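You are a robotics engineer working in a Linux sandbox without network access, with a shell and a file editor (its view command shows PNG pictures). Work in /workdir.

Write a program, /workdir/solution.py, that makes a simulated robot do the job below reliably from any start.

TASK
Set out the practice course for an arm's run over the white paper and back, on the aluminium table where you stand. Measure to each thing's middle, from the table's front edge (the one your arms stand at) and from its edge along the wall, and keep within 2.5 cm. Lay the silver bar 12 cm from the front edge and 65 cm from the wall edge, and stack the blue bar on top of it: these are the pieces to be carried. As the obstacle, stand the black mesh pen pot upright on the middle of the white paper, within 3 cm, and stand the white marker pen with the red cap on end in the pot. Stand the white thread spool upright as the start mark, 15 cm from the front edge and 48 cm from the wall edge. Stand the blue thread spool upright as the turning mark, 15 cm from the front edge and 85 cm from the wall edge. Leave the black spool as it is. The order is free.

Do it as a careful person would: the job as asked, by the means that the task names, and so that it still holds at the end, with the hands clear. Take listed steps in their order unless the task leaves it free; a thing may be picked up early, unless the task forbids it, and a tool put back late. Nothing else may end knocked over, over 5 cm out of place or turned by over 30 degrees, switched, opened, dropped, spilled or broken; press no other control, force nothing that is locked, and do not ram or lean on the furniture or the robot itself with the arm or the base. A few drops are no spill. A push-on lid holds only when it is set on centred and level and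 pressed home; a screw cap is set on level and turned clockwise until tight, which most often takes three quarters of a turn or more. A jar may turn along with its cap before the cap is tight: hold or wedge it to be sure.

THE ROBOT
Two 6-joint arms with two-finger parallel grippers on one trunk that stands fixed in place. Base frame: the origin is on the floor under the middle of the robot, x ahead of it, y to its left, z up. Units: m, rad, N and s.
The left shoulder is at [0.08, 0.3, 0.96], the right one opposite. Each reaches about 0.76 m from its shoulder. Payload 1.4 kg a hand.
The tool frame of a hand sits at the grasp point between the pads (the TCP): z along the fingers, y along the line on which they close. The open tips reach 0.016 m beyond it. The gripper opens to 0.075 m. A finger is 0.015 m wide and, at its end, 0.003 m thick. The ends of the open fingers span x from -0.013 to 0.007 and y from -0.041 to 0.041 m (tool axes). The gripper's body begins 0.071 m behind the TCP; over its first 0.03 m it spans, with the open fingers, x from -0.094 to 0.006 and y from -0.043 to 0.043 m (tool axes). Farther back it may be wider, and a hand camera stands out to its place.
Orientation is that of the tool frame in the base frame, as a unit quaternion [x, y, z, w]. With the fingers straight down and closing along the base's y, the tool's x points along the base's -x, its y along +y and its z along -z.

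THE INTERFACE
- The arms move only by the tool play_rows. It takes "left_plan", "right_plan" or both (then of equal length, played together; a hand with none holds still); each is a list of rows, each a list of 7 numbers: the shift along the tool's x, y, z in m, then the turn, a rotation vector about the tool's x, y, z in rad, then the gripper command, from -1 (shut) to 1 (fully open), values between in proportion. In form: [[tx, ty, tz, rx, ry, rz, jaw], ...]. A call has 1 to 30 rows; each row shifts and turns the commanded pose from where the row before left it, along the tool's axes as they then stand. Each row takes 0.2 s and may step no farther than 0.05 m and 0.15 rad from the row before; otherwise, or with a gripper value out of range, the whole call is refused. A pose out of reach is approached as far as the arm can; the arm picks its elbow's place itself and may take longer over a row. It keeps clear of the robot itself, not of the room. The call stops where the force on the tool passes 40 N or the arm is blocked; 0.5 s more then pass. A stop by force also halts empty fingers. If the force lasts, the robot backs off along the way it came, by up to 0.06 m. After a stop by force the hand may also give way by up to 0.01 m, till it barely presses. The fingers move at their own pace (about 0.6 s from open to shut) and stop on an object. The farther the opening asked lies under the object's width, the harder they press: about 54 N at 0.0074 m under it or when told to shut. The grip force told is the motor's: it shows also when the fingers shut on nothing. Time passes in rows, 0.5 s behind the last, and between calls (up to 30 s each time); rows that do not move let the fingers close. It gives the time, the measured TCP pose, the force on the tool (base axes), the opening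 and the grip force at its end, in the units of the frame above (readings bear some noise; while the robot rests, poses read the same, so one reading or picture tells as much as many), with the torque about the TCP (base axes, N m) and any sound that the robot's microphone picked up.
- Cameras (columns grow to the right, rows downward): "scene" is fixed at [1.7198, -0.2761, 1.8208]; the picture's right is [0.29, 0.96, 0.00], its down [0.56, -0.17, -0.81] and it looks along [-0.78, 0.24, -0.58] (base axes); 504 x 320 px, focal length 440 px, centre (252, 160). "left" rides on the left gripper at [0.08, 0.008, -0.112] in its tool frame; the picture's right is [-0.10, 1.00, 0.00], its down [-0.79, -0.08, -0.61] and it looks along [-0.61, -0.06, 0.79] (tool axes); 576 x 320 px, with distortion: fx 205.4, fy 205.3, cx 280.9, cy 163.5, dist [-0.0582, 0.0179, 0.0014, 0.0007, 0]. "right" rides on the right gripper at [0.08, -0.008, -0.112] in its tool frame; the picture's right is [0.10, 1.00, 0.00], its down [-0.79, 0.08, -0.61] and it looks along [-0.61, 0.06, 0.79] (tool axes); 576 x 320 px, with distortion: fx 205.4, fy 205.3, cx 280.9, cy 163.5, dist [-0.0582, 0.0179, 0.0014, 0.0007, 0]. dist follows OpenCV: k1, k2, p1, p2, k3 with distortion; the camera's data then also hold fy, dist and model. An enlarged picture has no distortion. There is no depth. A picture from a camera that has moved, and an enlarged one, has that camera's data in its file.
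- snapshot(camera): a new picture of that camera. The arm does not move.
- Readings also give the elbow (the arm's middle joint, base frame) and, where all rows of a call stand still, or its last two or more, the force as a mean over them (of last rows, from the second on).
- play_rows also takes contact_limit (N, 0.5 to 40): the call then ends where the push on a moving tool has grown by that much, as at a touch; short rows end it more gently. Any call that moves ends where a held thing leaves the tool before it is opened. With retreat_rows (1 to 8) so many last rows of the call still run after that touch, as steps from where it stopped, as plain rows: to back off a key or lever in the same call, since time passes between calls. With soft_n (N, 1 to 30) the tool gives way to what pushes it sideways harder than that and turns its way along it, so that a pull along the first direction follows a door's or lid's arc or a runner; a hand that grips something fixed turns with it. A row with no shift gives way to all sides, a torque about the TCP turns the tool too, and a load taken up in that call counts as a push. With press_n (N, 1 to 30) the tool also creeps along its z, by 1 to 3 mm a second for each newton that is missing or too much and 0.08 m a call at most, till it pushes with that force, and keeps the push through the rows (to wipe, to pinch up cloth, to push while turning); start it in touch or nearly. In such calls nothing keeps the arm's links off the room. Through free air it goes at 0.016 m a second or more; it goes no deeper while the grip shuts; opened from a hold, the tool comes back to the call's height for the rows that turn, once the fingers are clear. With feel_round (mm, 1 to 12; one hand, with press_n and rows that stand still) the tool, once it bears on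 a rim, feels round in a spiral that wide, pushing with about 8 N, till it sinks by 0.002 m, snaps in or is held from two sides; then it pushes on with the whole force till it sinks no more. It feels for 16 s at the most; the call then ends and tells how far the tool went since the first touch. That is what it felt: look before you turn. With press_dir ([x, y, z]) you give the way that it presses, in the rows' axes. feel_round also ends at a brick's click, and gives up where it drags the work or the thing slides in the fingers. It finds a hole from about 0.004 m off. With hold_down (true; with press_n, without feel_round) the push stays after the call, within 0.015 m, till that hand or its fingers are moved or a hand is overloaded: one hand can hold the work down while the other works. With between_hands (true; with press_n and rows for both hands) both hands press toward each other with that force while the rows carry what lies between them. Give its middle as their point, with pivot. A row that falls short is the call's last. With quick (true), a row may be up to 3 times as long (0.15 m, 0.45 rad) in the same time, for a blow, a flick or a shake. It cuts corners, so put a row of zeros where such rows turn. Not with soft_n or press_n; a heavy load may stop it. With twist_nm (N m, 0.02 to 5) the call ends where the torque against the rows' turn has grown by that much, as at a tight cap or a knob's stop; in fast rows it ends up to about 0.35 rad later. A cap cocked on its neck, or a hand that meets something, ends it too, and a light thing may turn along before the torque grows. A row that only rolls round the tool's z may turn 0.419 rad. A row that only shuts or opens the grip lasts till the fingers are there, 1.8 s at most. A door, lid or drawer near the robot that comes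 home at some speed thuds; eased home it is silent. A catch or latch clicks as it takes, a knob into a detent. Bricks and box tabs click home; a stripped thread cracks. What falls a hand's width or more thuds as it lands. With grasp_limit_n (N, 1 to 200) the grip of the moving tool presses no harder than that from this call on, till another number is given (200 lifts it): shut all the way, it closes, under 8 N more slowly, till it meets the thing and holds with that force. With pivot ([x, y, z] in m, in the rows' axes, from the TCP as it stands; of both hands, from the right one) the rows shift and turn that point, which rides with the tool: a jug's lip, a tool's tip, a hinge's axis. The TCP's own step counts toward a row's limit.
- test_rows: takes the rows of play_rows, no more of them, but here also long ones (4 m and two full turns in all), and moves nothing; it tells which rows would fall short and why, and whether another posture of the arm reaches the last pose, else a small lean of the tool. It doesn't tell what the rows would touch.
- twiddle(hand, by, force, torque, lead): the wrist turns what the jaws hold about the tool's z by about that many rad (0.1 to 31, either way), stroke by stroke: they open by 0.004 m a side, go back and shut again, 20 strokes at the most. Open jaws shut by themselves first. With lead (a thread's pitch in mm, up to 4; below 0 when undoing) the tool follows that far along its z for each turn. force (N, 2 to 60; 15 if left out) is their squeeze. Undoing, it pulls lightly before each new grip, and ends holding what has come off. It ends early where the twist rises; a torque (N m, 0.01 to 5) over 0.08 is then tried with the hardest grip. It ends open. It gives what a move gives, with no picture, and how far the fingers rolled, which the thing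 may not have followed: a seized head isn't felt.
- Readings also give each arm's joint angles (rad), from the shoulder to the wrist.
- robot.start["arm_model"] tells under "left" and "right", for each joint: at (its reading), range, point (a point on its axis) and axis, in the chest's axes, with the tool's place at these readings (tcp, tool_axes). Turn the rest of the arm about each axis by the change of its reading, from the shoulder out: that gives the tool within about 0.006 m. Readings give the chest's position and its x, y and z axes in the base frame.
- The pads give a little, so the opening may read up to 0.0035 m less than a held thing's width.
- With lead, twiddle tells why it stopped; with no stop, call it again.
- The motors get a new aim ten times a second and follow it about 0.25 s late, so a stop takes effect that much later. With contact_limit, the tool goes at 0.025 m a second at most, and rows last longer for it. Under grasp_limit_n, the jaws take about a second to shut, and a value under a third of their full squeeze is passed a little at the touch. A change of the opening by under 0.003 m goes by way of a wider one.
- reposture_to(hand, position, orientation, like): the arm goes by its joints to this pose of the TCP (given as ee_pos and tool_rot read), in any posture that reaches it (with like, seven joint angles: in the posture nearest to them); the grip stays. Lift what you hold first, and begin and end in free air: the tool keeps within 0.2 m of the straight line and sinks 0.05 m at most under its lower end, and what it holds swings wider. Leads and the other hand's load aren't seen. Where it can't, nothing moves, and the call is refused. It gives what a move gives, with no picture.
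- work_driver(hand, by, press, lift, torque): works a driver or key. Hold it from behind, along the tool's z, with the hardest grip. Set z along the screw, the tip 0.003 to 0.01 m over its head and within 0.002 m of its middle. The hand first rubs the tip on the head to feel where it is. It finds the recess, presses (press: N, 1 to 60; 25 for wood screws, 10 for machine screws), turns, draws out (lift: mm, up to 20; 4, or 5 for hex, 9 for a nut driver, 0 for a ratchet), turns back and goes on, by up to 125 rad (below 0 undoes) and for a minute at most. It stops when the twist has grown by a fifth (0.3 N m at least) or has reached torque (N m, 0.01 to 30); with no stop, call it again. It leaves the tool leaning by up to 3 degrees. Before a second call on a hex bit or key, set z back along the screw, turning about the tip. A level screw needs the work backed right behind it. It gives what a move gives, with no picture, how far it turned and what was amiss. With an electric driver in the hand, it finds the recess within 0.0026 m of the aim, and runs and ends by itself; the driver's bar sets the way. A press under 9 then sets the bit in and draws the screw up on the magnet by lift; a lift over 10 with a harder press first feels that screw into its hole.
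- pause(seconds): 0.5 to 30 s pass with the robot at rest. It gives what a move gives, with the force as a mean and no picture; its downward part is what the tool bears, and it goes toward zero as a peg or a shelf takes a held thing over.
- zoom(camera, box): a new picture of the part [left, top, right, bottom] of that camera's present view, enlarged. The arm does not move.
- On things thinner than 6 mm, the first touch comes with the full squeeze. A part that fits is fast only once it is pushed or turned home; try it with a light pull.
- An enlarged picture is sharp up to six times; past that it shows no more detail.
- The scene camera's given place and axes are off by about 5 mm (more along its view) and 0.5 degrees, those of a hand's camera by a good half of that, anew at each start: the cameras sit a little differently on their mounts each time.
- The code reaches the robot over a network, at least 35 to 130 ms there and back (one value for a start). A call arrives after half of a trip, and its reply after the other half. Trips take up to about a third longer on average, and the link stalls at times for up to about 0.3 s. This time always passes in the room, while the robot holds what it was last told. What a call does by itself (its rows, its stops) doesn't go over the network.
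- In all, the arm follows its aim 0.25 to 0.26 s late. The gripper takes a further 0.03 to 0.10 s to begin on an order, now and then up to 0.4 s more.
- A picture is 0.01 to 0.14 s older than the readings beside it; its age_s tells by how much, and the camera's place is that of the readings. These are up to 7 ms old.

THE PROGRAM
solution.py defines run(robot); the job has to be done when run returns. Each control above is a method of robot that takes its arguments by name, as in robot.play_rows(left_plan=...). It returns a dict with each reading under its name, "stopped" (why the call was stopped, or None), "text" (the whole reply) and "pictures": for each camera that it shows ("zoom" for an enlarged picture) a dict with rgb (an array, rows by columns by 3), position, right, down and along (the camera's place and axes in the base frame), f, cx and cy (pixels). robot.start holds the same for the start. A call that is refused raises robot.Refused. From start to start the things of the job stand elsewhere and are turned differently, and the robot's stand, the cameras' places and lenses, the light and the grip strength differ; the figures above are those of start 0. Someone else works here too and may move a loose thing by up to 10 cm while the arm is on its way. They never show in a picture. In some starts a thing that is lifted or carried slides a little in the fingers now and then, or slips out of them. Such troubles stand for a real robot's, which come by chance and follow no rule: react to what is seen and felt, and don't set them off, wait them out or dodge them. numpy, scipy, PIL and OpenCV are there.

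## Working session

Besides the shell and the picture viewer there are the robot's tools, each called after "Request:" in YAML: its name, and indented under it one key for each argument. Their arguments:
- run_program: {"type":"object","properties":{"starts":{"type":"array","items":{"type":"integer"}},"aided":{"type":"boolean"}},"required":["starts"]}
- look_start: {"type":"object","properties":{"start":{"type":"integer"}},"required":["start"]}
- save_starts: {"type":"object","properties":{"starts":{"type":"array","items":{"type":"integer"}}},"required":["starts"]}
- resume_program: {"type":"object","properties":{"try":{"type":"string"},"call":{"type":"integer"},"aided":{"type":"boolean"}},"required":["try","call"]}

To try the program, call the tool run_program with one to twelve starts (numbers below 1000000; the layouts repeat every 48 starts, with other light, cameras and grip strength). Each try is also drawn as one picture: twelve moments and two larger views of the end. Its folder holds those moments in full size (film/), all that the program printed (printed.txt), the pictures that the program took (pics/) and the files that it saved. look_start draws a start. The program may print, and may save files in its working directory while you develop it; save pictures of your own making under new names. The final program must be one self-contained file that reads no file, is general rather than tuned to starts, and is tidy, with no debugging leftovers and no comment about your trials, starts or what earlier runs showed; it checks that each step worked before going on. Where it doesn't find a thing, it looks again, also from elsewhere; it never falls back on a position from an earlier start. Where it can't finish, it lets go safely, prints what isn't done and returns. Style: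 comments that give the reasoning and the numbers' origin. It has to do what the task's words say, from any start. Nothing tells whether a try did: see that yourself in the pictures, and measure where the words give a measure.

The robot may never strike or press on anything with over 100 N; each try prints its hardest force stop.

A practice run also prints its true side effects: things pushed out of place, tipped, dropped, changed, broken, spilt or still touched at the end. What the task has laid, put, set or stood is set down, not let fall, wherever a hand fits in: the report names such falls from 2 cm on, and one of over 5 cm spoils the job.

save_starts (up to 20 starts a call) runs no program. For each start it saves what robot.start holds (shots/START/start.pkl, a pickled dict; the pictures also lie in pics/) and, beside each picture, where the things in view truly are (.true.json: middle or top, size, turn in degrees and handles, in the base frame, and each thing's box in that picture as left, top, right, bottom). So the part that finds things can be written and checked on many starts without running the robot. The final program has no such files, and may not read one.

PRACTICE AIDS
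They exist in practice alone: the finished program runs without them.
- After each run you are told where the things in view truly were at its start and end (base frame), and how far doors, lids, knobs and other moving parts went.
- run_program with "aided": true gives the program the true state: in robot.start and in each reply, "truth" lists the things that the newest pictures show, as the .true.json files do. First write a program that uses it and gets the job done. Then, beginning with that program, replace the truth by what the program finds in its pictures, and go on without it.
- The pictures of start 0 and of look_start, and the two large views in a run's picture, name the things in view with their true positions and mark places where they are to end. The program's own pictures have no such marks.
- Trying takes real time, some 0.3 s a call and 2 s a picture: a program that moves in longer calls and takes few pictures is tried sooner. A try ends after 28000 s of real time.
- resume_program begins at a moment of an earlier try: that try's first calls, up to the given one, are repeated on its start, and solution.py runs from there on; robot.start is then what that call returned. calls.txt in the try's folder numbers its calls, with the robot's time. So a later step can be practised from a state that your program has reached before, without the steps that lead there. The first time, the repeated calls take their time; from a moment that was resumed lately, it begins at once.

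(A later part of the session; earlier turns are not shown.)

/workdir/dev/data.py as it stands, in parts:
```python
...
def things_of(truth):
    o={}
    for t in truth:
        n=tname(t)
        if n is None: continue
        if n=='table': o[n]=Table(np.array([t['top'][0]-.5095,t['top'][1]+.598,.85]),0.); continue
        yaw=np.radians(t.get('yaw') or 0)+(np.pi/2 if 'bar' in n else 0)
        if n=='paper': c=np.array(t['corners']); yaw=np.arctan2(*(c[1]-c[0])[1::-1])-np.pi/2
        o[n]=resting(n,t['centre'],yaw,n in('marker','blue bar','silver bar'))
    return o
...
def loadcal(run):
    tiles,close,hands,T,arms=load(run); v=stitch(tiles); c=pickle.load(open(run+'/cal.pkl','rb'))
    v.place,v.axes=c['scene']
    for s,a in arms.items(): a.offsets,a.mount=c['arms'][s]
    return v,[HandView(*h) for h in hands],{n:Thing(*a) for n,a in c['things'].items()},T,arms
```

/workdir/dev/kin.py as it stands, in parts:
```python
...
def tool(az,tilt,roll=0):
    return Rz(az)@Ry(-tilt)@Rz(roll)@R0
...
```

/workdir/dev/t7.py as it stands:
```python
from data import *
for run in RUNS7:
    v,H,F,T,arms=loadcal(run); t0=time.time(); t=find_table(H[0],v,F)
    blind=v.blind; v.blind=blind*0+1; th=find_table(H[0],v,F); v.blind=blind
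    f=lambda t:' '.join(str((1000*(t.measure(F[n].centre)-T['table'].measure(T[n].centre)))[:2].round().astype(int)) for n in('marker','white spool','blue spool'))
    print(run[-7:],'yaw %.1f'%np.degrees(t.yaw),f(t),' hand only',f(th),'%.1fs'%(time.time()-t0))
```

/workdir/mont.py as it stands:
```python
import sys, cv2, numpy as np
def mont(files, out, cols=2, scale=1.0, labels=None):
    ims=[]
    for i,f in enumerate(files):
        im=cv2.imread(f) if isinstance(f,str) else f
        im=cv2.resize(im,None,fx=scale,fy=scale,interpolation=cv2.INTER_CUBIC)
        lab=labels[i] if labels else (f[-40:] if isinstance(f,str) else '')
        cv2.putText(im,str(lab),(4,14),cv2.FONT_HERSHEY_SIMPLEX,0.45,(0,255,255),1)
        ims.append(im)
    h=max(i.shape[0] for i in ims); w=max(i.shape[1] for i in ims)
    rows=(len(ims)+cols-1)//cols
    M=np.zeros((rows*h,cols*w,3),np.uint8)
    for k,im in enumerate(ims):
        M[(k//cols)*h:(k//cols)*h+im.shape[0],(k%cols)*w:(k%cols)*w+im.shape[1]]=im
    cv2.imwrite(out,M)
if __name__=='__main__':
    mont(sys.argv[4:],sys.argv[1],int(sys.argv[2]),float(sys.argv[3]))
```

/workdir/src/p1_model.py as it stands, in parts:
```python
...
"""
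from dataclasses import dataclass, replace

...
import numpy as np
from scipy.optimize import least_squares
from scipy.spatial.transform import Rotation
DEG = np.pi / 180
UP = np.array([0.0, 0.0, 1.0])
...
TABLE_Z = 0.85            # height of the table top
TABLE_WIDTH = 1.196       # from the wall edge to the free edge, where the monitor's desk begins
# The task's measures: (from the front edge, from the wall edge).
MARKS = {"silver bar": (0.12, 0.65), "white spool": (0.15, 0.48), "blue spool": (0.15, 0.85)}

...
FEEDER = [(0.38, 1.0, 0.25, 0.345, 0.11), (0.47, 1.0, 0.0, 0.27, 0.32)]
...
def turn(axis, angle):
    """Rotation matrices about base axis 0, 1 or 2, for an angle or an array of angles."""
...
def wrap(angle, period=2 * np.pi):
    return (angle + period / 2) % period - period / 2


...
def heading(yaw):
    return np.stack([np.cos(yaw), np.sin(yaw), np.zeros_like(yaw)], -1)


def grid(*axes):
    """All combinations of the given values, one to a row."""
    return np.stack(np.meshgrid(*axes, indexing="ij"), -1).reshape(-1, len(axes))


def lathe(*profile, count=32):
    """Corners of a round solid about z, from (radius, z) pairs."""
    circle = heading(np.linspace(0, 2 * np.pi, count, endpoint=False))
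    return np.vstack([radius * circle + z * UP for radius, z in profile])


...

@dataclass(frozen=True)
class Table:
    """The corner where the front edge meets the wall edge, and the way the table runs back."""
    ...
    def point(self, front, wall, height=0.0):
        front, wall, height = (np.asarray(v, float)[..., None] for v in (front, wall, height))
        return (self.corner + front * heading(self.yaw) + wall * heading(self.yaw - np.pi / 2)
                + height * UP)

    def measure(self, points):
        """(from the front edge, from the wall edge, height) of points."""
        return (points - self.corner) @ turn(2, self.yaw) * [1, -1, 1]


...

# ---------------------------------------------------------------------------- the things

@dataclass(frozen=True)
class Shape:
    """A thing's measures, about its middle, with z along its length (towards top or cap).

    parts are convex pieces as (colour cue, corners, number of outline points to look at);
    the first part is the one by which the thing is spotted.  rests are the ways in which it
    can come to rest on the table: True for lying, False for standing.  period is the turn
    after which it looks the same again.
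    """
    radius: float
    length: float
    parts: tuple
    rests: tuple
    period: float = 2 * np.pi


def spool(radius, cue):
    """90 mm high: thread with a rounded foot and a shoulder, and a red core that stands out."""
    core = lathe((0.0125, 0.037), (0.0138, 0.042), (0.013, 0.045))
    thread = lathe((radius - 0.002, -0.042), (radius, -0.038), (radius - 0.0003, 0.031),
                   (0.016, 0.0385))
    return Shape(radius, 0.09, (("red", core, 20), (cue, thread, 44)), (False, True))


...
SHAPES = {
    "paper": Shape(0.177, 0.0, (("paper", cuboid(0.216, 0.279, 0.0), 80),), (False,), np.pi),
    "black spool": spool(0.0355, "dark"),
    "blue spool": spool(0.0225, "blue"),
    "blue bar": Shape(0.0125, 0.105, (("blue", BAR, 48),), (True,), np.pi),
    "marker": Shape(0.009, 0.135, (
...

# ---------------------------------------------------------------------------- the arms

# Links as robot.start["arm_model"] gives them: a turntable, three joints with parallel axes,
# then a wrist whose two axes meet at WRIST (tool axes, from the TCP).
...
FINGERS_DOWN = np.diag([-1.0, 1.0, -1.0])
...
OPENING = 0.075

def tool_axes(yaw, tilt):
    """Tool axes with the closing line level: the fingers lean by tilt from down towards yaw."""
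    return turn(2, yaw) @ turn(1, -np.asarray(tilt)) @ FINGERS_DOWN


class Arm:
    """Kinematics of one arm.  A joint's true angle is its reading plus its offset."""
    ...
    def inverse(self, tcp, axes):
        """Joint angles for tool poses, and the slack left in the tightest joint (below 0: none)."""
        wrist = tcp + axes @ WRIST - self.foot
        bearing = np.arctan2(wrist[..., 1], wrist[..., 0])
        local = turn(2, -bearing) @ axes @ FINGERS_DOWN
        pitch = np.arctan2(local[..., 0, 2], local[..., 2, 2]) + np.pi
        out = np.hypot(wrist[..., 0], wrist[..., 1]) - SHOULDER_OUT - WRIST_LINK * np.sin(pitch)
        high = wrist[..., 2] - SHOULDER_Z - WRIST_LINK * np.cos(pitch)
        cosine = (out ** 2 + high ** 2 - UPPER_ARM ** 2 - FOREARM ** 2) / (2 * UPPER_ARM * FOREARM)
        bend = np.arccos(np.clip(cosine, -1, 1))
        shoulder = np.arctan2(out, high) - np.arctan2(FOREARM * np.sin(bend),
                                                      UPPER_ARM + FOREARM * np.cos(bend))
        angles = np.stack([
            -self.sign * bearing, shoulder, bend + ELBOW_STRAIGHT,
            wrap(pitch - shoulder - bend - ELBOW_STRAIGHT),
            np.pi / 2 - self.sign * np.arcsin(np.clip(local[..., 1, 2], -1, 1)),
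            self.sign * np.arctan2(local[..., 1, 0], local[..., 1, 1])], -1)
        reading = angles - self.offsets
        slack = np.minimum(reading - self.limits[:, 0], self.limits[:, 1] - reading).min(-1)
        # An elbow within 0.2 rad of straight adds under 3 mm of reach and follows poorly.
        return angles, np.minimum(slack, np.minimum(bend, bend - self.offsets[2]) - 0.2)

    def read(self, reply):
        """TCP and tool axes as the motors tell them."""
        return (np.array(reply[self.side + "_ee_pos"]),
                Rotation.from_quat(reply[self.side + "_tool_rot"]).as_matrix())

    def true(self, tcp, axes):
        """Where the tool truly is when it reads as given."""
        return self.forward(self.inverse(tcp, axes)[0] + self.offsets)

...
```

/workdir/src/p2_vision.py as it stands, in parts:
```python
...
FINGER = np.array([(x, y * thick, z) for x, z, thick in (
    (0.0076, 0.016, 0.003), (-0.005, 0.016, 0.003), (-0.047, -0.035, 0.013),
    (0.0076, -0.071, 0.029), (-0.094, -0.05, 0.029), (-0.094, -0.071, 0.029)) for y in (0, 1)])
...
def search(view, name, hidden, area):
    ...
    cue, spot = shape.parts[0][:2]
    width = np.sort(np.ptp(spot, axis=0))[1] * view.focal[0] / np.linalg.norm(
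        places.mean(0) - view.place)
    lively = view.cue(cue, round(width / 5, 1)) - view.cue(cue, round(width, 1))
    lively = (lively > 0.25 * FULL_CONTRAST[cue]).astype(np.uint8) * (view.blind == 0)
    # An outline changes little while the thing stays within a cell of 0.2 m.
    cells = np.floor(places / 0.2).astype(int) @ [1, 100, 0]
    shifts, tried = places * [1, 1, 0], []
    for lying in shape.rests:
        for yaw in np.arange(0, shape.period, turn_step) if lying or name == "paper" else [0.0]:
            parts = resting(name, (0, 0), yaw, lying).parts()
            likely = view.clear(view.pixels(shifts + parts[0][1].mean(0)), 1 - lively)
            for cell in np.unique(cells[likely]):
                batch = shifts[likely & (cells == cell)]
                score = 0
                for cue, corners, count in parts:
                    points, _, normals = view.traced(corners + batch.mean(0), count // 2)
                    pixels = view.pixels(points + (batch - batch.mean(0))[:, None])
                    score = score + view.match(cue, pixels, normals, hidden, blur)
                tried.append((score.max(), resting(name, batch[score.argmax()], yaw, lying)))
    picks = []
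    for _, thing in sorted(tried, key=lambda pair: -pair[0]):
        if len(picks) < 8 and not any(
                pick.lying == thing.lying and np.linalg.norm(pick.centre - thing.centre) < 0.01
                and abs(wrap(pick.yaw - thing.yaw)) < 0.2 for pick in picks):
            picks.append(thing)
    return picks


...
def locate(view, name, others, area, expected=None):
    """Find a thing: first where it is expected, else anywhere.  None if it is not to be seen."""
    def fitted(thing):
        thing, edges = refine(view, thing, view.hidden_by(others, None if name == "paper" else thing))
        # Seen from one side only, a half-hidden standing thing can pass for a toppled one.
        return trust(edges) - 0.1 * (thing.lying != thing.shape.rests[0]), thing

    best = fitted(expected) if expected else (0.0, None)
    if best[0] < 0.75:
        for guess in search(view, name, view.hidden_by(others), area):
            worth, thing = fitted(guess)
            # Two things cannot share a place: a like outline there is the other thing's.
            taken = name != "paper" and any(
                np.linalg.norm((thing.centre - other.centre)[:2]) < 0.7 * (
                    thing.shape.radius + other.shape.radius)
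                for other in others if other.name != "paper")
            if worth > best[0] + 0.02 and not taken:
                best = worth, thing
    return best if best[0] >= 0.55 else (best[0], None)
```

```bash
cd /workdir
python3 - <<'E'
s=open('src/p1_model.py').read()
a=s.index('@dataclass(frozen=True)\nclass Thing'); b=s.index('# ---------------------------------------------------------------------------- the arms')
s=s[:a]+'''@dataclass(frozen=True, eq=False)
class Thing:
    """Where a thing is.  Its length leans by lean from upright towards yaw."""
    name: str
    centre: np.ndarray
    yaw: float
    lean: float

    @property
    def shape(self):
        return SHAPES[self.name]

    @property
    def lying(self):
        return self.lean == LYING

    @property
    def axes(self):
        return turn(2, self.yaw) @ turn(1, self.lean)

    def parts(self):
        return [(cue, corners @ self.axes.T + self.centre, count)
                for cue, corners, count in self.shape.parts]

    def corners(self):
        return np.vstack([corners for _, corners, _ in self.parts()])

    def shifted(self, step):
        """Moved by (x, y, yaw)."""
        return replace(self, centre=self.centre + [step[0], step[1], 0], yaw=self.yaw + step[2])

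    def away(self, other):
        """How far the other thing's middle is, seen from above."""
        return np.linalg.norm((self.centre - other.centre)[:2])

    def distance(self, points):
        """How far points are outside the thing; below 0 inside.  The pot is an open tube."""
        x, y, z = np.moveaxis((points - self.centre) @ self.axes, -1, 0)
        across = np.maximum(abs(x), abs(y)) if "bar" in self.name else np.hypot(x, y)
        across = across - self.shape.radius
        if self.name == "pot":
            across = abs(across + 0.001) - 0.0015
        along = abs(z) - self.shape.length / 2
        return np.hypot(across.clip(0), along.clip(0)) + np.maximum(across, along).clip(None, 0)


def resting(name, place, yaw, lean):
    """The thing at rest on the table at place (x, y)."""
    shape = SHAPES[name]
    height = shape.radius if lean == LYING else shape.length / 2
    return Thing(name, np.array([place[0], place[1], TABLE_Z + height]), yaw, lean)


'''+s[b:]
s=s.replace('''    the first part is the one by which the thing is spotted.  rests are the ways in which it
    can come to rest on the table: True for lying, False for standing.  period is the turn
    after which it looks the same again.''','''    the first part is the one by which the thing is spotted.  rests are the ways in which it
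    can come to rest on the table, the usual one first.  period is the turn after which it
    looks the same again.''')
s=s.replace("(False, True)","(STANDING, LYING)").replace("(False,)","(STANDING,)").replace("(True,)","(LYING,)")
s=s.replace('''# ---------------------------------------------------------------------------- the things
''','''# ---------------------------------------------------------------------------- the things

STANDING, LYING = 0.0, np.pi / 2

''')
s=s.replace('''        # An elbow within 0.2 rad of straight adds under 3 mm of reach and follows poorly.
        return angles, np.minimum(slack, np.minimum(bend, bend - self.offsets[2]) - 0.2)
''','''        # An elbow within 0.2 rad of straight adds under 3 mm of reach and follows poorly, and
        # a wrist bent far sideways brings two axes into line, so that they spin round.
        return angles, np.min([slack, np.minimum(bend, bend - self.offsets[2]) - 0.2,
                               1.15 - abs(angles[..., 4] - np.pi / 2)], 0)

    def slack(self, poses):
        return self.inverse(poses[..., :3], tool_axes(poses))[1]

    def bearing(self, points):
        return np.arctan2(points[..., 1] - self.foot[1], points[..., 0] - self.foot[0])
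''')
s=s.replace('''def tool_axes(yaw, tilt):
    """Tool axes with the closing line level: the fingers lean by tilt from down towards yaw."""
    return turn(2, yaw) @ turn(1, -np.asarray(tilt)) @ FINGERS_DOWN
''','''def tool_axes(poses):
    """Tool axes of poses (x, y, z, yaw, tilt): the fingers lean by tilt from down towards yaw.

    The line on which they close is always level, so that they square up whatever they grip.
    """
    return turn(2, poses[..., 3]) @ turn(1, -poses[..., 4]) @ FINGERS_DOWN
''')
open('src/p1_model.py','w').write(s)
s=open('src/p2_vision.py').read()
s=s.replace('''    for lying in shape.rests:
        for yaw in np.arange(0, shape.period, turn_step) if lying or name == "paper" else [0.0]:
            parts = resting(name, (0, 0), yaw, lying).parts()''','''    for lean in shape.rests:
        for yaw in np.arange(0, shape.period, turn_step) if lean or name == "paper" else [0.0]:
            parts = resting(name, (0, 0), yaw, lean).parts()''')
s=s.replace("batch[score.argmax()], yaw, lying)","batch[score.argmax()], yaw, lean)")
s=s.replace("pick.lying == thing.lying and np.linalg.norm(pick.centre - thing.centre) < 0.01","pick.lean == thing.lean and pick.away(thing) < 0.01")
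s=s.replace("(thing.lying != thing.shape.rests[0])","(thing.lean != thing.shape.rests[0])")
s=s.replace('''                np.linalg.norm((thing.centre - other.centre)[:2]) < 0.7 * (
                    thing.shape.radius + other.shape.radius)''','''                thing.away(other) < 0.7 * (thing.shape.radius + other.shape.radius)''')
open('src/p2_vision.py','w').write(s)
s=open('dev/data.py').read()
s=s.replace("n in('marker','blue bar','silver bar'))","LYING*(n in('marker','blue bar','silver bar')))").replace("{n:Thing(*a) for","{n:Thing(*a[:3],LYING*bool(a[3])) for")
open('dev/data.py','w').write(s)
E
cat > src/p4_plan.py <<'E'


# ---------------------------------------------------------------------------- planning

# Far things come first: when the hand reaches out, its camera hangs low behind it.
ORDER = ["silver bar", "blue bar", "white spool", "blue spool", "pot", "marker"]

MARGIN = 0.01       # least room round hand and load: the calibration is good to about 4 mm
LIFT = 0.028        # loads travel this low, so that one that slips out has not far to fall
BACK = 0.075        # the hand comes and goes from this far off, its fingertips clear of the thing
POT_FLOOR = 0.003


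def opening_for(thing):
    """Wide enough to forgive an error; on the pot's rim narrow, as the wall curves away."""
    return {"pot": 0.034, "marker": 0.05}.get(thing.name, OPENING)


def hand_spheres(opening):
    """The hand as spheres (x, y, z, radius) in tool axes; the fingers' edges are points."""
    edges = [np.linspace(finger[2 * first + face], finger[2 * last + face], count)
             for finger in fingers(opening) for face in (0, 1)
             for first, last, count in ((0, 3, 10), (1, 2, 7), (2, 4, 4), (0, 5, 6))]
    return np.vstack([
        np.pad(np.vstack(edges), ((0, 0), (0, 1))),
        grid((-0.074, -0.044, -0.012), (-0.03, 0, 0.03), [-0.08], [0.02]),     # palm
        grid([-0.044], [0], (-0.12, -0.16, -0.2), [0.04]),                     # motor and wrist
        grid((0.0, 0.02, 0.04, 0.06), [0], [-0.12], [0.01]),                   # camera's stalk
        grid([0.088], (-0.008, 0.008), [-0.121], [0.014])])                    # camera


def spheres_at(poses, spheres):
    """Centres of tool-borne spheres at poses; their last-but-one axis runs over the spheres."""
    return poses[..., None, :3] + spheres[:, :3] @ np.swapaxes(tool_axes(poses), -1, -2)


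def surface(thing):
    """Points all over a thing, for finding what it would touch."""
    shape = thing.shape
    radius = shape.radius * (1.3 if "bar" in thing.name else 1)     # out to a bar's edges
    rings = [(radius, z) for z in np.linspace(-0.5, 0.5, 8) * shape.length]
    return lathe(*rings, count=12) @ thing.axes.T + thing.centre


def room(table, things, points, radii=0.0):
    """The least distance of each set of spheres from the things, the wall, desk and feeder."""
    measures = table.measure(points)
    gaps = np.minimum(measures[..., 1], TABLE_WIDTH + 0.02 - measures[..., 1])
    for near, far, least, most, height in FEEDER:
        beyond = np.maximum([near, least, 0] - measures, measures - [far, most, height])
        gaps = np.minimum(gaps, np.linalg.norm(beyond.clip(0), axis=-1))
    for thing in things:
        gaps = np.minimum(gaps, thing.distance(points))
    return (gaps - radii).min(-1)


def raised(poses, height):
    return poses + np.multiply.outer(height, [0, 0, 1, 0, 0])


def backed(poses, distance=BACK):
    """Drawn back halfway between straight up and along the fingers, which costs no reach."""
    lean = poses[..., 4:] / 2
    way = np.cos(lean) * UP - np.sin(lean) * heading(poses[..., 3])
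    return poses + distance * np.concatenate([way, np.zeros_like(way[..., :2])], -1)


def between(first, last, spacing=0.012):
    """Poses along the straight way; a turn of 1 rad moves the hand's far parts by 0.15 m."""
    length = np.linalg.norm((last - first) * [1, 1, 1, 0.15, 0.15])
    return np.linspace(first, last, int(length / spacing) + 2)


def route(arm, table, things, first, last, spheres, climb=0.0):
    """The cheapest clear way from one pose to another, as poses after the first, or None.

    Ways lead over stations strewn round the two poses.  The cheapest chain of them is checked
    stretch by stretch, and a blocked stretch is struck out, till a whole chain is clear.
    Height costs climb for each metre.
    """
    def gaps(poses):
        points = spheres_at(poses, spheres)
        floor = (points[..., 2] - spheres[:, 3]).min(-1) - TABLE_Z
        clear = np.minimum(room(table, things, points, spheres[:, 3]), floor + 0.005)
        return np.where(arm.slack(poses) > 0, clear, -1)

    ends = np.array([first, last])
    at_ends = gaps(ends)

    def passable(poses):
        """A moving hand trails its aim, so it gets more room than it has at rest at the ends."""
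        from_ends = np.linalg.norm((poses[:, None] - ends) * [1, 1, 1, 0.15, 0.15], axis=-1)
        wanted = np.min(at_ends - 0.003 + 0.15 * from_ends, 1).clip(None, 2.2 * MARGIN)
        return gaps(poses) >= wanted

    dice = np.random.default_rng(0)
    shares = dice.uniform(-0.2, 1.2, (500, 1)).clip(0, 1)
    strewn = first + shares * (last - first) + dice.normal(size=(500, 5)) * [0.06, 0.06, 0, 0.25, 0]
    strewn = raised(strewn, dice.choice([0, 0, 0.03, 0.06, 0.1, 0.14], 500))
    strewn[:, 4] = first[4] + (last[4] - first[4]) * dice.uniform(-0.3, 1.3, 500).clip(0, 1)
    stations = np.vstack([ends, strewn[passable(strewn)][:120]])
    heights = (stations[:, 2] - ends[:, 2].min())[:, None]
    lengths = np.linalg.norm((stations[:, None] - stations) * [1, 1, 1, 0.1, 0.1], axis=-1)
    costs = 0.03 + lengths * (1 + climb * (heights + heights.T) / 2)
    checked = set()
    for _ in range(400):
        before = dijkstra(costs, indices=0, return_predecessors=True)[1]
        if before[1] < 0:
            break
        chain = [1]
        while chain[0] != 0:
            chain.insert(0, before[chain[0]])
        for stretch in zip(chain, chain[1:]):
            if stretch not in checked and not passable(between(*stations[list(stretch)])).all():
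                costs[stretch] = 0      # no link
                break
            checked.add(stretch)
        else:
            return stations[chain[1:]]
    return None


@dataclass
class Move:
    """One pick and place.  grasp and place are tool poses; way leads from above one to the other."""
    arm: Arm
    thing: Thing
    target: Thing
    grasp: np.ndarray
    place: np.ndarray
    load: np.ndarray        # the held thing, as spheres in tool axes
    way: np.ndarray = None

    @property
    def above(self):
        return raised(self.place, lift_for(self.target))

    def sweep(self):
        """The room that hand and load take up at the two ends, as centres and radii."""
        hand = hand_spheres(opening_for(self.thing))
        poses = np.array([backed(pose, share * BACK) for pose in (self.grasp, self.place)
                          for share in (0, 0.5, 1)])
        carried = np.array([self.grasp, raised(self.grasp, LIFT), self.above, self.place])
        points = [spheres_at(poses, hand).reshape(-1, 3), spheres_at(carried, self.load).reshape(-1, 3)]
        return np.vstack(points), np.r_[np.tile(hand[:, 3], len(poses)), np.zeros(len(points[1]))]

    def gap(self, thing):
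        points, radii = self.sweep()
        return (thing.distance(points) - radii).min()


def lift_for(target):
    """From how high a thing is lowered: the marker's foot has to clear the pot's rim."""
    return LIFT + SHAPES["pot"].length * (target.name == "marker" and not target.lying)


class Grasps:
    """All the ways in which one arm can take hold of a thing, one to a row.

    Each has its tool pose, a cost, the thing's middle in tool axes, and ahead: 1 if a lying
    thing's top points the way the tool leans, -1 if the other way, 0 if the thing stands.
    """

    def __init__(self, arm, thing, askew):
        shape, pot = thing.shape, thing.name == "pot"
        # The pot is wider than the hand opens, so its wall is pinched at one side of the rim.
        sides = (-0.039, 0.039) if pot else (0.0,)
        if pot:
            alongs, best = (0.037, 0.043), 0.037
        elif "spool" in thing.name:     # above the middle, so that it hangs true
            alongs, best = (0.002, 0.012, 0.022), 0.012
        else:
            alongs, best = np.linspace(-1, 1, 9) * (shape.length / 2 - 0.014), 0.0
        if thing.lying:
            # A bar that lies crosswise far out is gripped askew and swings round as the fingers shut.
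            skews = np.arange(-45, 46, 15) * DEG if askew and "bar" in thing.name else (0.0,)
            ahead, skew, tilt, along, side, tips = grid(
                (1, -1), skews, np.arange(-35, 66, 5) * DEG, alongs, sides,
                (0.004, 0.01) if "bar" in thing.name else (0.002,)).T
            yaw = wrap(thing.yaw + skew + np.pi * (ahead < 0))
            # The fingertips reach as low as they may: tips is their height over the table.
            lowest = (FINGER @ np.swapaxes(turn(1, -tilt) @ FINGERS_DOWN, 1, 2))[..., 2].min(1)
            rise = (tips - lowest - shape.radius).clip(0)
            middle = -np.c_[ahead * along, side, rise]
            tcp = thing.centre + np.outer(along, heading(thing.yaw)) + np.outer(rise, UP)
            cost = 2 * abs(skew) + 60 * tips
        else:
            aside, tilt, along, side = grid(np.arange(-90, 91, 10) * DEG,
                                            np.arange(0, 81, 5) * DEG, alongs, sides).T
            yaw, ahead = arm.bearing(thing.centre) + aside, np.zeros_like(tilt)
            middle = -np.c_[ahead, side, along]
            tcp = thing.centre + np.outer(along, UP)
            cost = 0.5 * tilt ** 2
        poses = np.c_[tcp + side[:, None] * heading(yaw + np.pi / 2), yaw, tilt]
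        cost = cost + strain(arm, poses, LIFT) + 25 * abs(along - best)
        keep = np.isfinite(cost)
        self.poses, self.cost, self.ahead = poses[keep], cost[keep], ahead[keep]
        self.middle = (middle[:, None] @ turn(1, -tilt) @ FINGERS_DOWN)[keep, 0]
        self.crowding = np.full(keep.sum(), np.nan)     # worked out when first needed

    def places(self, arm, target):
        """Tool poses that bring the thing to target, with the grasp and the cost of each."""
        index = np.arange(len(self.poses))
        if target.lying:
            index, flip = grid(index, (0, 1) if "bar" in target.name else (0,)).T
            yaw = wrap(target.yaw + np.pi * ((self.ahead[index] < 0) + flip))
            poses = np.c_[np.zeros((len(index), 3)), yaw, self.poses[index, 4]]
            short = np.zeros(len(index))
        else:
            # A lying thing is stood up by tilting the tool.  That may fall a little short of a
            # quarter turn: a spool rights itself, and the marker comes to lean anyway.
            shorts = (0, 10, 20) if target.name == "marker" else (0, 8) if self.ahead.any() else (0,)
            index, aside, short = grid(index, np.arange(-90, 91, 15) * DEG, np.array(shorts) * DEG).T
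            index = index.astype(int)
            poses = np.c_[np.zeros((len(index), 3)), arm.bearing(target.centre) + aside,
                          self.poses[index, 4] + self.ahead[index] * (np.pi / 2 - short)]
        poses[:, :3] = target.centre - (tool_axes(poses) @ self.middle[index, :, None])[..., 0]
        poses[:, 2] += target.shape.radius * np.sin(short) - target.shape.length / 2 * (1 - np.cos(short))
        cost = self.cost[index] + 2 * short + strain(arm, poses, lift_for(target))
        if target.name == "marker" and not target.lying:
            cost[self.ahead[index] < 0] = np.inf        # it is to stand cap up
        keep = np.flatnonzero(np.isfinite(cost))
        return index[keep], poses[keep], cost[keep]


def strain(arm, poses, lift):
    """The cost of poses for the arm: infinite if it cannot get there, above there and back."""
    slack = np.min([arm.slack(each) for each in (poses, raised(poses, lift), backed(poses))], 0)
    aside = poses[:, 3] - arm.bearing(poses)
    return np.where(slack > 0.03, 4 * (0.3 - slack).clip(0) + 0.3 * aside ** 2, np.inf)


def crowding(table, others, thing, poses):
    """The cost of poses for the open hand round a thing: infinite if it would touch anything."""
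    hand = hand_spheres(opening_for(thing))
    points = spheres_at(np.array([backed(poses, share * BACK) for share in (0, 0.25, 0.6, 1)]), hand)
    gap = room(table, others, points, hand[:, 3])
    # The fingers are meant to come close to the thing and the table; the rest of the hand is not.
    own = np.minimum(thing.distance(points) + 0.006 * (hand[:, 3] == 0),
                     points[..., 2] - TABLE_Z + np.where(hand[:, 3] == 0, 0.0085, 0.003))
    gap, own = gap.min(0), (own - hand[:, 3]).min((0, 2))
    return np.where(np.minimum(gap, own) >= MARGIN, 60 * (0.03 - gap).clip(0), np.inf)


class Planner:
    """Chooses the next move from a map of the table."""

    def __init__(self, arms, table, things):
        self.arms, self.table, self.things = arms, table, things

    def others(self, *left_out):
        return [thing for name, thing in self.things.items() if name not in ("paper", *left_out)]

    def goal(self, name):
        """Where a thing is to end, once all else is in place."""
        if name in ("pot", "marker"):
            pot = resting("pot", self.things["paper"].centre, 0.0, STANDING)
            if name == "pot":
                return pot
            marker = resting(name, (self.things["pot"] if self.done("pot") else pot).centre, 0.0, STANDING)
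            return replace(marker, centre=marker.centre + POT_FLOOR * UP)
        if name == "blue bar":
            below = self.things["silver bar"] if self.done("silver bar") else self.goal("silver bar")
            return Thing(name, below.centre + 2 * below.shape.radius * UP, below.yaw, LYING)
        return resting(name, self.table.point(*MARKS[name]), self.table.yaw, SHAPES[name].rests[0])

    def goals(self, name):
        """The goal, then some that are as good and may be easier to reach."""
        goal = self.goal(name)
        if name == "silver bar":
            return [goal.shifted([0, 0, angle * DEG]) for angle in (0, -20, 20, -45, 45)]
        if name in ("pot", "marker"):
            return [goal] + [goal.shifted([*(-0.01 * heading(arm.bearing(goal.centre))[:2]), 0])
                             for arm in self.arms]
        return [goal]

    def done(self, name):
        """Whether a thing is in place.  The bounds leave 10 mm of the task's for the map's error."""
        if name not in self.things or (name in ("pot", "marker") and "paper" not in self.things):
            return False
        thing, goal = self.things[name], self.goal(name)
        if name == "marker":
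            return self.done("pot") and not thing.lying
        if name == "blue bar":      # on top, with its middle well inside the lower bar's face
            off = abs((thing.centre - goal.centre) @ goal.axes)
            return self.done("silver bar") and (off < [0.005, 0.008, 0.015]).all()
        return thing.lean == goal.lean and thing.away(goal) < (0.02 if name == "pot" else 0.015)

    def ready(self, name):
        """Whether the thing is known and what it goes on or into is in place."""
        if name not in self.things or (name == "pot" and "paper" not in self.things):
            return False
        return name not in ("blue bar", "marker") or self.done(ORDER[ORDER.index(name) - 1])

    def moves(self, thing, targets, others, askew=False):
        """Moves whose two ends are clear, for one target after another, the cheapest first."""
        choices = {arm: Grasps(arm, thing, askew) for arm in self.arms}
        for target in targets:
            found = []
            for arm, grasps in choices.items():
                index, poses, cost = grasps.places(arm, target)
                new = np.unique(index[np.isnan(grasps.crowding[index])])
                if len(new):
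                    grasps.crowding[new] = crowding(self.table, others, thing, grasps.poses[new])
                cost = cost + grasps.crowding[index]
                order = np.argsort(cost)[:np.isfinite(cost).sum()]
                for batch in np.split(order, [150, 600])[:2 + (thing.lean != target.lean)]:
                    total = cost[batch] + crowding(self.table, others, target, poses[batch])
                    if np.isfinite(total).any():
                        found += [(total[i], self.move(arm, thing, target, grasps, index[batch[i]],
                                                       poses[batch[i]]))
                                  for i in np.argsort(total)[:min(3, np.isfinite(total).sum())]]
                        break
            for _, move in sorted(found, key=lambda pair: pair[0]):
                lowered = spheres_at(between(move.above, move.place), move.load)
                if room(self.table, self.beside(move, others), lowered).min() > 0.6 * MARGIN:
                    yield move

    @staticmethod
    def move(arm, thing, target, grasps, index, place):
        grasp = grasps.poses[index]
        held = replace(thing, centre=grasp[:3] + tool_axes(grasp) @ grasps.middle[index], yaw=grasp[3])
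        load = np.pad((surface(held) - grasp[:3]) @ tool_axes(grasp), ((0, 0), (0, 1)))
        return Move(arm, thing, target, grasp, place, load)

    @staticmethod
    def beside(move, others):
        """The things that the load must not touch: not the bar under it, nor a marker in it."""
        def partner(other):
            if other.name == "marker":
                return not other.lying
            return move.thing.name == "blue bar" and other.name == "silver bar" and any(
                end.centre[2] > other.centre[2] + 0.02 for end in (move.thing, move.target))
        return [other for other in others if not partner(other)]

    def routed(self, moves, others):
        """The first of the moves for which there is also a way from one end to the other."""
        for move in islice(moves, 6):
            spheres = np.vstack([hand_spheres(2 * move.thing.shape.radius * (move.thing.name != "pot")),
                                 move.load])
            passed = [other for other in others if other.lying or other.name != "marker"]
            move.way = route(move.arm, self.table, passed, raised(move.grasp, LIFT), move.above,
                             spheres, climb=12)
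            if move.way is not None:
                return move
        return None

    def finish(self, thing, others, wanted=None):
        """A move of the thing to its goal, unless it would stand in the way of the wanted move."""
        if not self.ready(thing.name):
            return None
        goals = [goal for goal in self.goals(thing.name) if not wanted or wanted.gap(goal) > 2 * MARGIN]
        return self.routed(self.moves(thing, goals, others), others)

    def spots(self, thing, others, wanted):
        """Free places for a thing, clear of all goals: those handy for an arm and near come first."""
        known = [name for name in ORDER[:-1] if name != "pot" or "paper" in self.things]
        taken = others + [self.goal(name) for name in known if name != thing.name]
        yaws = np.arange(-180, 180, 22.5) * DEG if thing.lying else [0.0]
        spots = []
        for front, wall, yaw in grid(np.arange(0.06, 0.34, 0.03), np.arange(0.15, 1.1, 0.03), yaws):
            spot = resting(thing.name, self.table.point(front, wall), yaw, thing.lean)
            # 0.4 m out an arm can come from straight above as well as aslant.
            handy = min(abs(np.linalg.norm((spot.centre - arm.foot)[:2]) - 0.4)
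                        + 0.04 * thing.lying * abs(wrap(yaw - arm.bearing(spot.centre)))
                        for arm in self.arms)
            spots.append((handy + 0.25 * spot.away(thing), spot))
        for _, spot in sorted(spots, key=lambda pair: pair[0]):
            points = surface(spot)
            if (self.table.measure(points)[:, 0].min() > 0.035 and room(self.table, taken, points) > 0.04
                    and (not wanted or wanted.gap(spot) > 3 * MARGIN)):
                yield spot

    def park(self, thing, others, wanted=None):
        """A move to a free place from which the thing can be taken to its goal when its turn comes."""
        name = thing.name
        if "paper" in self.things:
            earlier = ORDER[:ORDER.index(name)]
            then = [self.goal(other.name) if other.name in earlier else other
                    for other in self.others(name) if other.name not in ORDER[len(earlier):]]
        last = None
        for move in islice(self.moves(thing, self.spots(thing, others, wanted), others, True), 300):
            if move.target is not last:
                last = move.target
                leads_on = "paper" not in self.things or any(self.moves(last, self.goals(name), then))
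            if leads_on and self.routed([move], others):
                return move
        return None

    def advance(self, name):
        """A move that gets the thing on: to its goal, to a better place, or another out of its way."""
        thing, others = self.things[name], self.others(name)
        loose = [other for other in others if other.name in ORDER
                 and (other.lying or other.name != "marker")
                 and (other.name, name) not in (("silver bar", "blue bar"), ("pot", "marker"))]
        loose.sort(key=lambda other: self.done(other.name))
        for plan in (self.finish, self.park):
            for ignored in [[]] + [[other] for other in loose] + [loose]:
                rest = [other for other in others if other not in ignored]
                wanted = plan(thing, rest)
                if wanted and not ignored:
                    return wanted
                for other in ignored if wanted else []:
                    if wanted.gap(other) < 2 * MARGIN:
                        around = self.others(other.name)
                        aside = self.finish(other, around, wanted) or self.park(other, around, wanted)
                        if aside:
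                            return aside
        return None

    def next_move(self, given_up):
        for name in ORDER:
            if name not in given_up and self.ready(name) and not self.done(name):
                move = self.advance(name)
                if move:
                    return move
        return None
E
sed -i 's/^from dataclasses import dataclass, replace/from dataclasses import dataclass, replace\nfrom itertools import islice/; s/^from scipy.optimize import least_squares/from scipy.optimize import least_squares\nfrom scipy.sparse.csgraph import dijkstra/' src/p1_model.py
cd dev && cat > t8.py <<'E'
from data import *
import json
def truth(i):
    T={}
    for f in glob.glob(f'../shots/{i}/pics/*.true.json'):
        d=json.load(open(f)); d=d if isinstance(d,list) else d.get('things',d)
        for k,v in things_of(d).items(): T.setdefault(k,v)
    return T
def sim(T,arms,verbose=True):
    T=dict(T); table=T.pop('table'); T.setdefault('black spool',resting('black spool',table.point(.285,.249),0,0.)); out=[]
    for k in range(14):
        P=Planner(arms,table,T); t0=time.time(); m=P.next_move(())
        if m is None: break
        t=m.target
        if t.name=='marker' and not t.lying: t=replace(t,lean=.3)
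        T[t.name]=t
        out.append(f"{m.arm.side[0].upper()}:{t.name.split()[0][:2]}{t.name.split()[-1][0]}{'' if P.done(t.name) else '*(%.2f,%.2f)'%tuple(table.measure(t.centre)[:2])} t{np.degrees(m.grasp[4]):.0f}"+(f"/{np.degrees(m.place[4]):.0f}" if t.lean!=m.thing.lean else '')+(f" sk{np.degrees(wrap(m.grasp[3]-m.thing.yaw,np.pi)):.0f}" if m.thing.lying and abs(wrap(m.grasp[3]-m.thing.yaw,np.pi))>.01 else '')+f" w{len(m.way)}"+(f" h{100*(m.way[:,2].max()-m.grasp[2]):.0f}" if m.way[:,2].max()-m.grasp[2]>.035 else '')+(f" {time.time()-t0:.0f}s" if time.time()-t0>3 else ''))
    return [n for n in ORDER if not P.done(n)],out
if __name__=='__main__':
    st=pickle.load(open('../shots/0/start.pkl','rb')); arms=[Arm(s,st['arm_model'][s]) for s in('left','right')]
    for i in map(int,sys.argv[1:]):
        T=truth(i); miss=[n for n in list(SHAPES)+['table'] if n not in T and n!='black spool']
        if miss: print(i,'missing',miss); continue
        left,out=sim(T,arms); print(i,T['table'].corner[:2],'LEFT',left,' | '.join(out),flush=True)
E
export OMP_NUM_THREADS=1; time python3 t8.py 0 1 2
```

```text
0 [0.362 0.744] LEFT ['white spool', 'blue spool', 'pot', 'marker'] L:sib t55 w1 | L:blb*(0.09,0.36) t50 sk30 w1 | L:blb t20 w2 h5 | L:mam*(0.09,0.39) t10 w1 5s | R:whs*(0.09,0.93) t20 w1 22s | R:whs*(0.09,0.93) t15 w1 25s | R:whs*(0.09,0.93) t15 w1 26s | R:whs*(0.09,0.93) t15 w1 24s | R:whs*(0.09,0.93) t15 w1 25s | R:whs*(0.09,0.93) t15 w1 24s | R:whs*(0.09,0.93) t15 w1 24s | R:whs*(0.09,0.93) t15 w1 25s | R:whs*(0.09,0.93) t15 w1 24s | R:whs*(0.09,0.93) t15 w1 25s
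1 [0.312 0.694] LEFT ['white spool', 'blue spool', 'pot', 'marker'] L:sib t55 w1 | L:blb t30 w2 h5 | L:mam*(0.15,0.36) t-5 w1 6s | R:whs*(0.09,0.78) t15 w1 24s | R:whs*(0.09,0.78) t15 w1 23s | R:whs*(0.09,0.78) t15 w1 23s | R:whs*(0.09,0.78) t15 w1 23s | R:whs*(0.09,0.78) t15 w1 23s | R:whs*(0.09,0.78) t15 w1 23s | R:whs*(0.09,0.78) t15 w1 23s | R:whs*(0.09,0.78) t15 w1 24s | R:whs*(0.09,0.78) t15 w1 24s | R:whs*(0.09,0.78) t15 w1 24s | R:whs*(0.09,0.78) t15 w1 23s
Still running in the background as job /tmp/bash_jobs.1000/d76327109be6 (pid 935).
```

```bash
kill -- -$(cat /tmp/bash_jobs.1000/d76327109be6/pid); cd /workdir/dev && cat > t9.py <<'E'
from t8 import *
import data
st=pickle.load(open('../shots/0/start.pkl','rb')); arms=[Arm(s,st['arm_model'][s]) for s in('left','right')]
T=truth(0); table=T.pop('table'); P=Planner(arms,table,T)
T['silver bar']=P.goal('silver bar'); T['blue bar']=P.goal('blue bar'); T.pop('marker')
t=T['white spool']; o=P.others('white spool')
for m in P.moves(t,P.goals(t.name),o):
    print(m.arm.side,m.grasp,m.place)
    sp=np.vstack([hand_spheres(.057),m.load]); t0=time.time()
    print(route(m.arm,table,o,raised(m.grasp,LIFT),m.above,sp,12),time.time()-t0)
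    b=between(raised(m.grasp,LIFT+.06),raised(m.above,.06)); print(m.arm.slack(b))
E
timeout 100 python3 t9.py
```

```text
left [ 0.464 -0.03   0.907 -0.685  0.436] [ 0.512  0.264  0.907 -0.08   0.436]
None 0.6654069423675537
[-0.2    0.051  0.167  0.252  0.32   0.357  0.377  0.395  0.41   0.424  0.436  0.446  0.455  0.463  0.47   0.476  0.481  0.486  0.489  0.492  0.495  0.496  0.497  0.497
  0.497  0.496  0.494]
left [ 0.464 -0.03   0.907 -0.859  0.436] [ 0.512  0.264  0.907 -0.08   0.436]
None 0.6625871658325195
[-0.2    0.019  0.145  0.232  0.302  0.346  0.368  0.386  0.402  0.417  0.429  0.44   0.45   0.458  0.466  0.472  0.478  0.483  0.487  0.49   0.493  0.495  0.496  0.497
  0.497  0.497  0.496  0.494]
left [ 0.464 -0.03   0.907 -0.51   0.436] [ 0.512  0.264  0.907 -0.08   0.436]
None 0.6489243507385254
[-0.2    0.022  0.149  0.237  0.308  0.347  0.369  0.387  0.403  0.418  0.43   0.441  0.451  0.459  0.467  0.474  0.479  0.484  0.488  0.491  0.494  0.495  0.497  0.497
  0.497  0.496  0.494]
right [ 0.464 -0.03   0.917  0.589  1.222] [0.512 0.264 0.917 0.634 1.222]
None 0.6501367092132568
[ 0.94   0.973  1.008  1.045  1.073  1.056  1.039  1.024  1.01   0.996  0.982  0.97   0.958  0.947  0.936  0.926  0.914  0.842  0.766  0.682  0.589  0.484  0.358  0.195
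 -0.178 -0.2  ]
right [ 0.464 -0.03   0.917  0.415  1.222] [0.512 0.264 0.917 0.634 1.222]
None 0.6526269912719727
[ 0.92   0.91   0.901  0.893  0.885  0.878  0.872  0.867  0.862  0.857  0.854  0.85   0.848  0.845  0.844  0.842  0.841  0.823  0.747  0.664  0.572  0.468  0.344  0.182
 -0.2   -0.2  ]
right [ 0.464 -0.03   0.917  0.764  1.222] [0.512 0.264 0.917 0.634 1.222]
None 0.6619224548339844
[ 0.92   0.951  0.981  1.01   1.038  1.065  1.092  1.117  1.141  1.135  1.113  1.091  1.069  1.049  1.029  0.995  0.928  0.857  0.78   0.696  0.603  0.497  0.371  0.208
 -0.125 -0.2  ]bash: kill: (-935) - No such process
```

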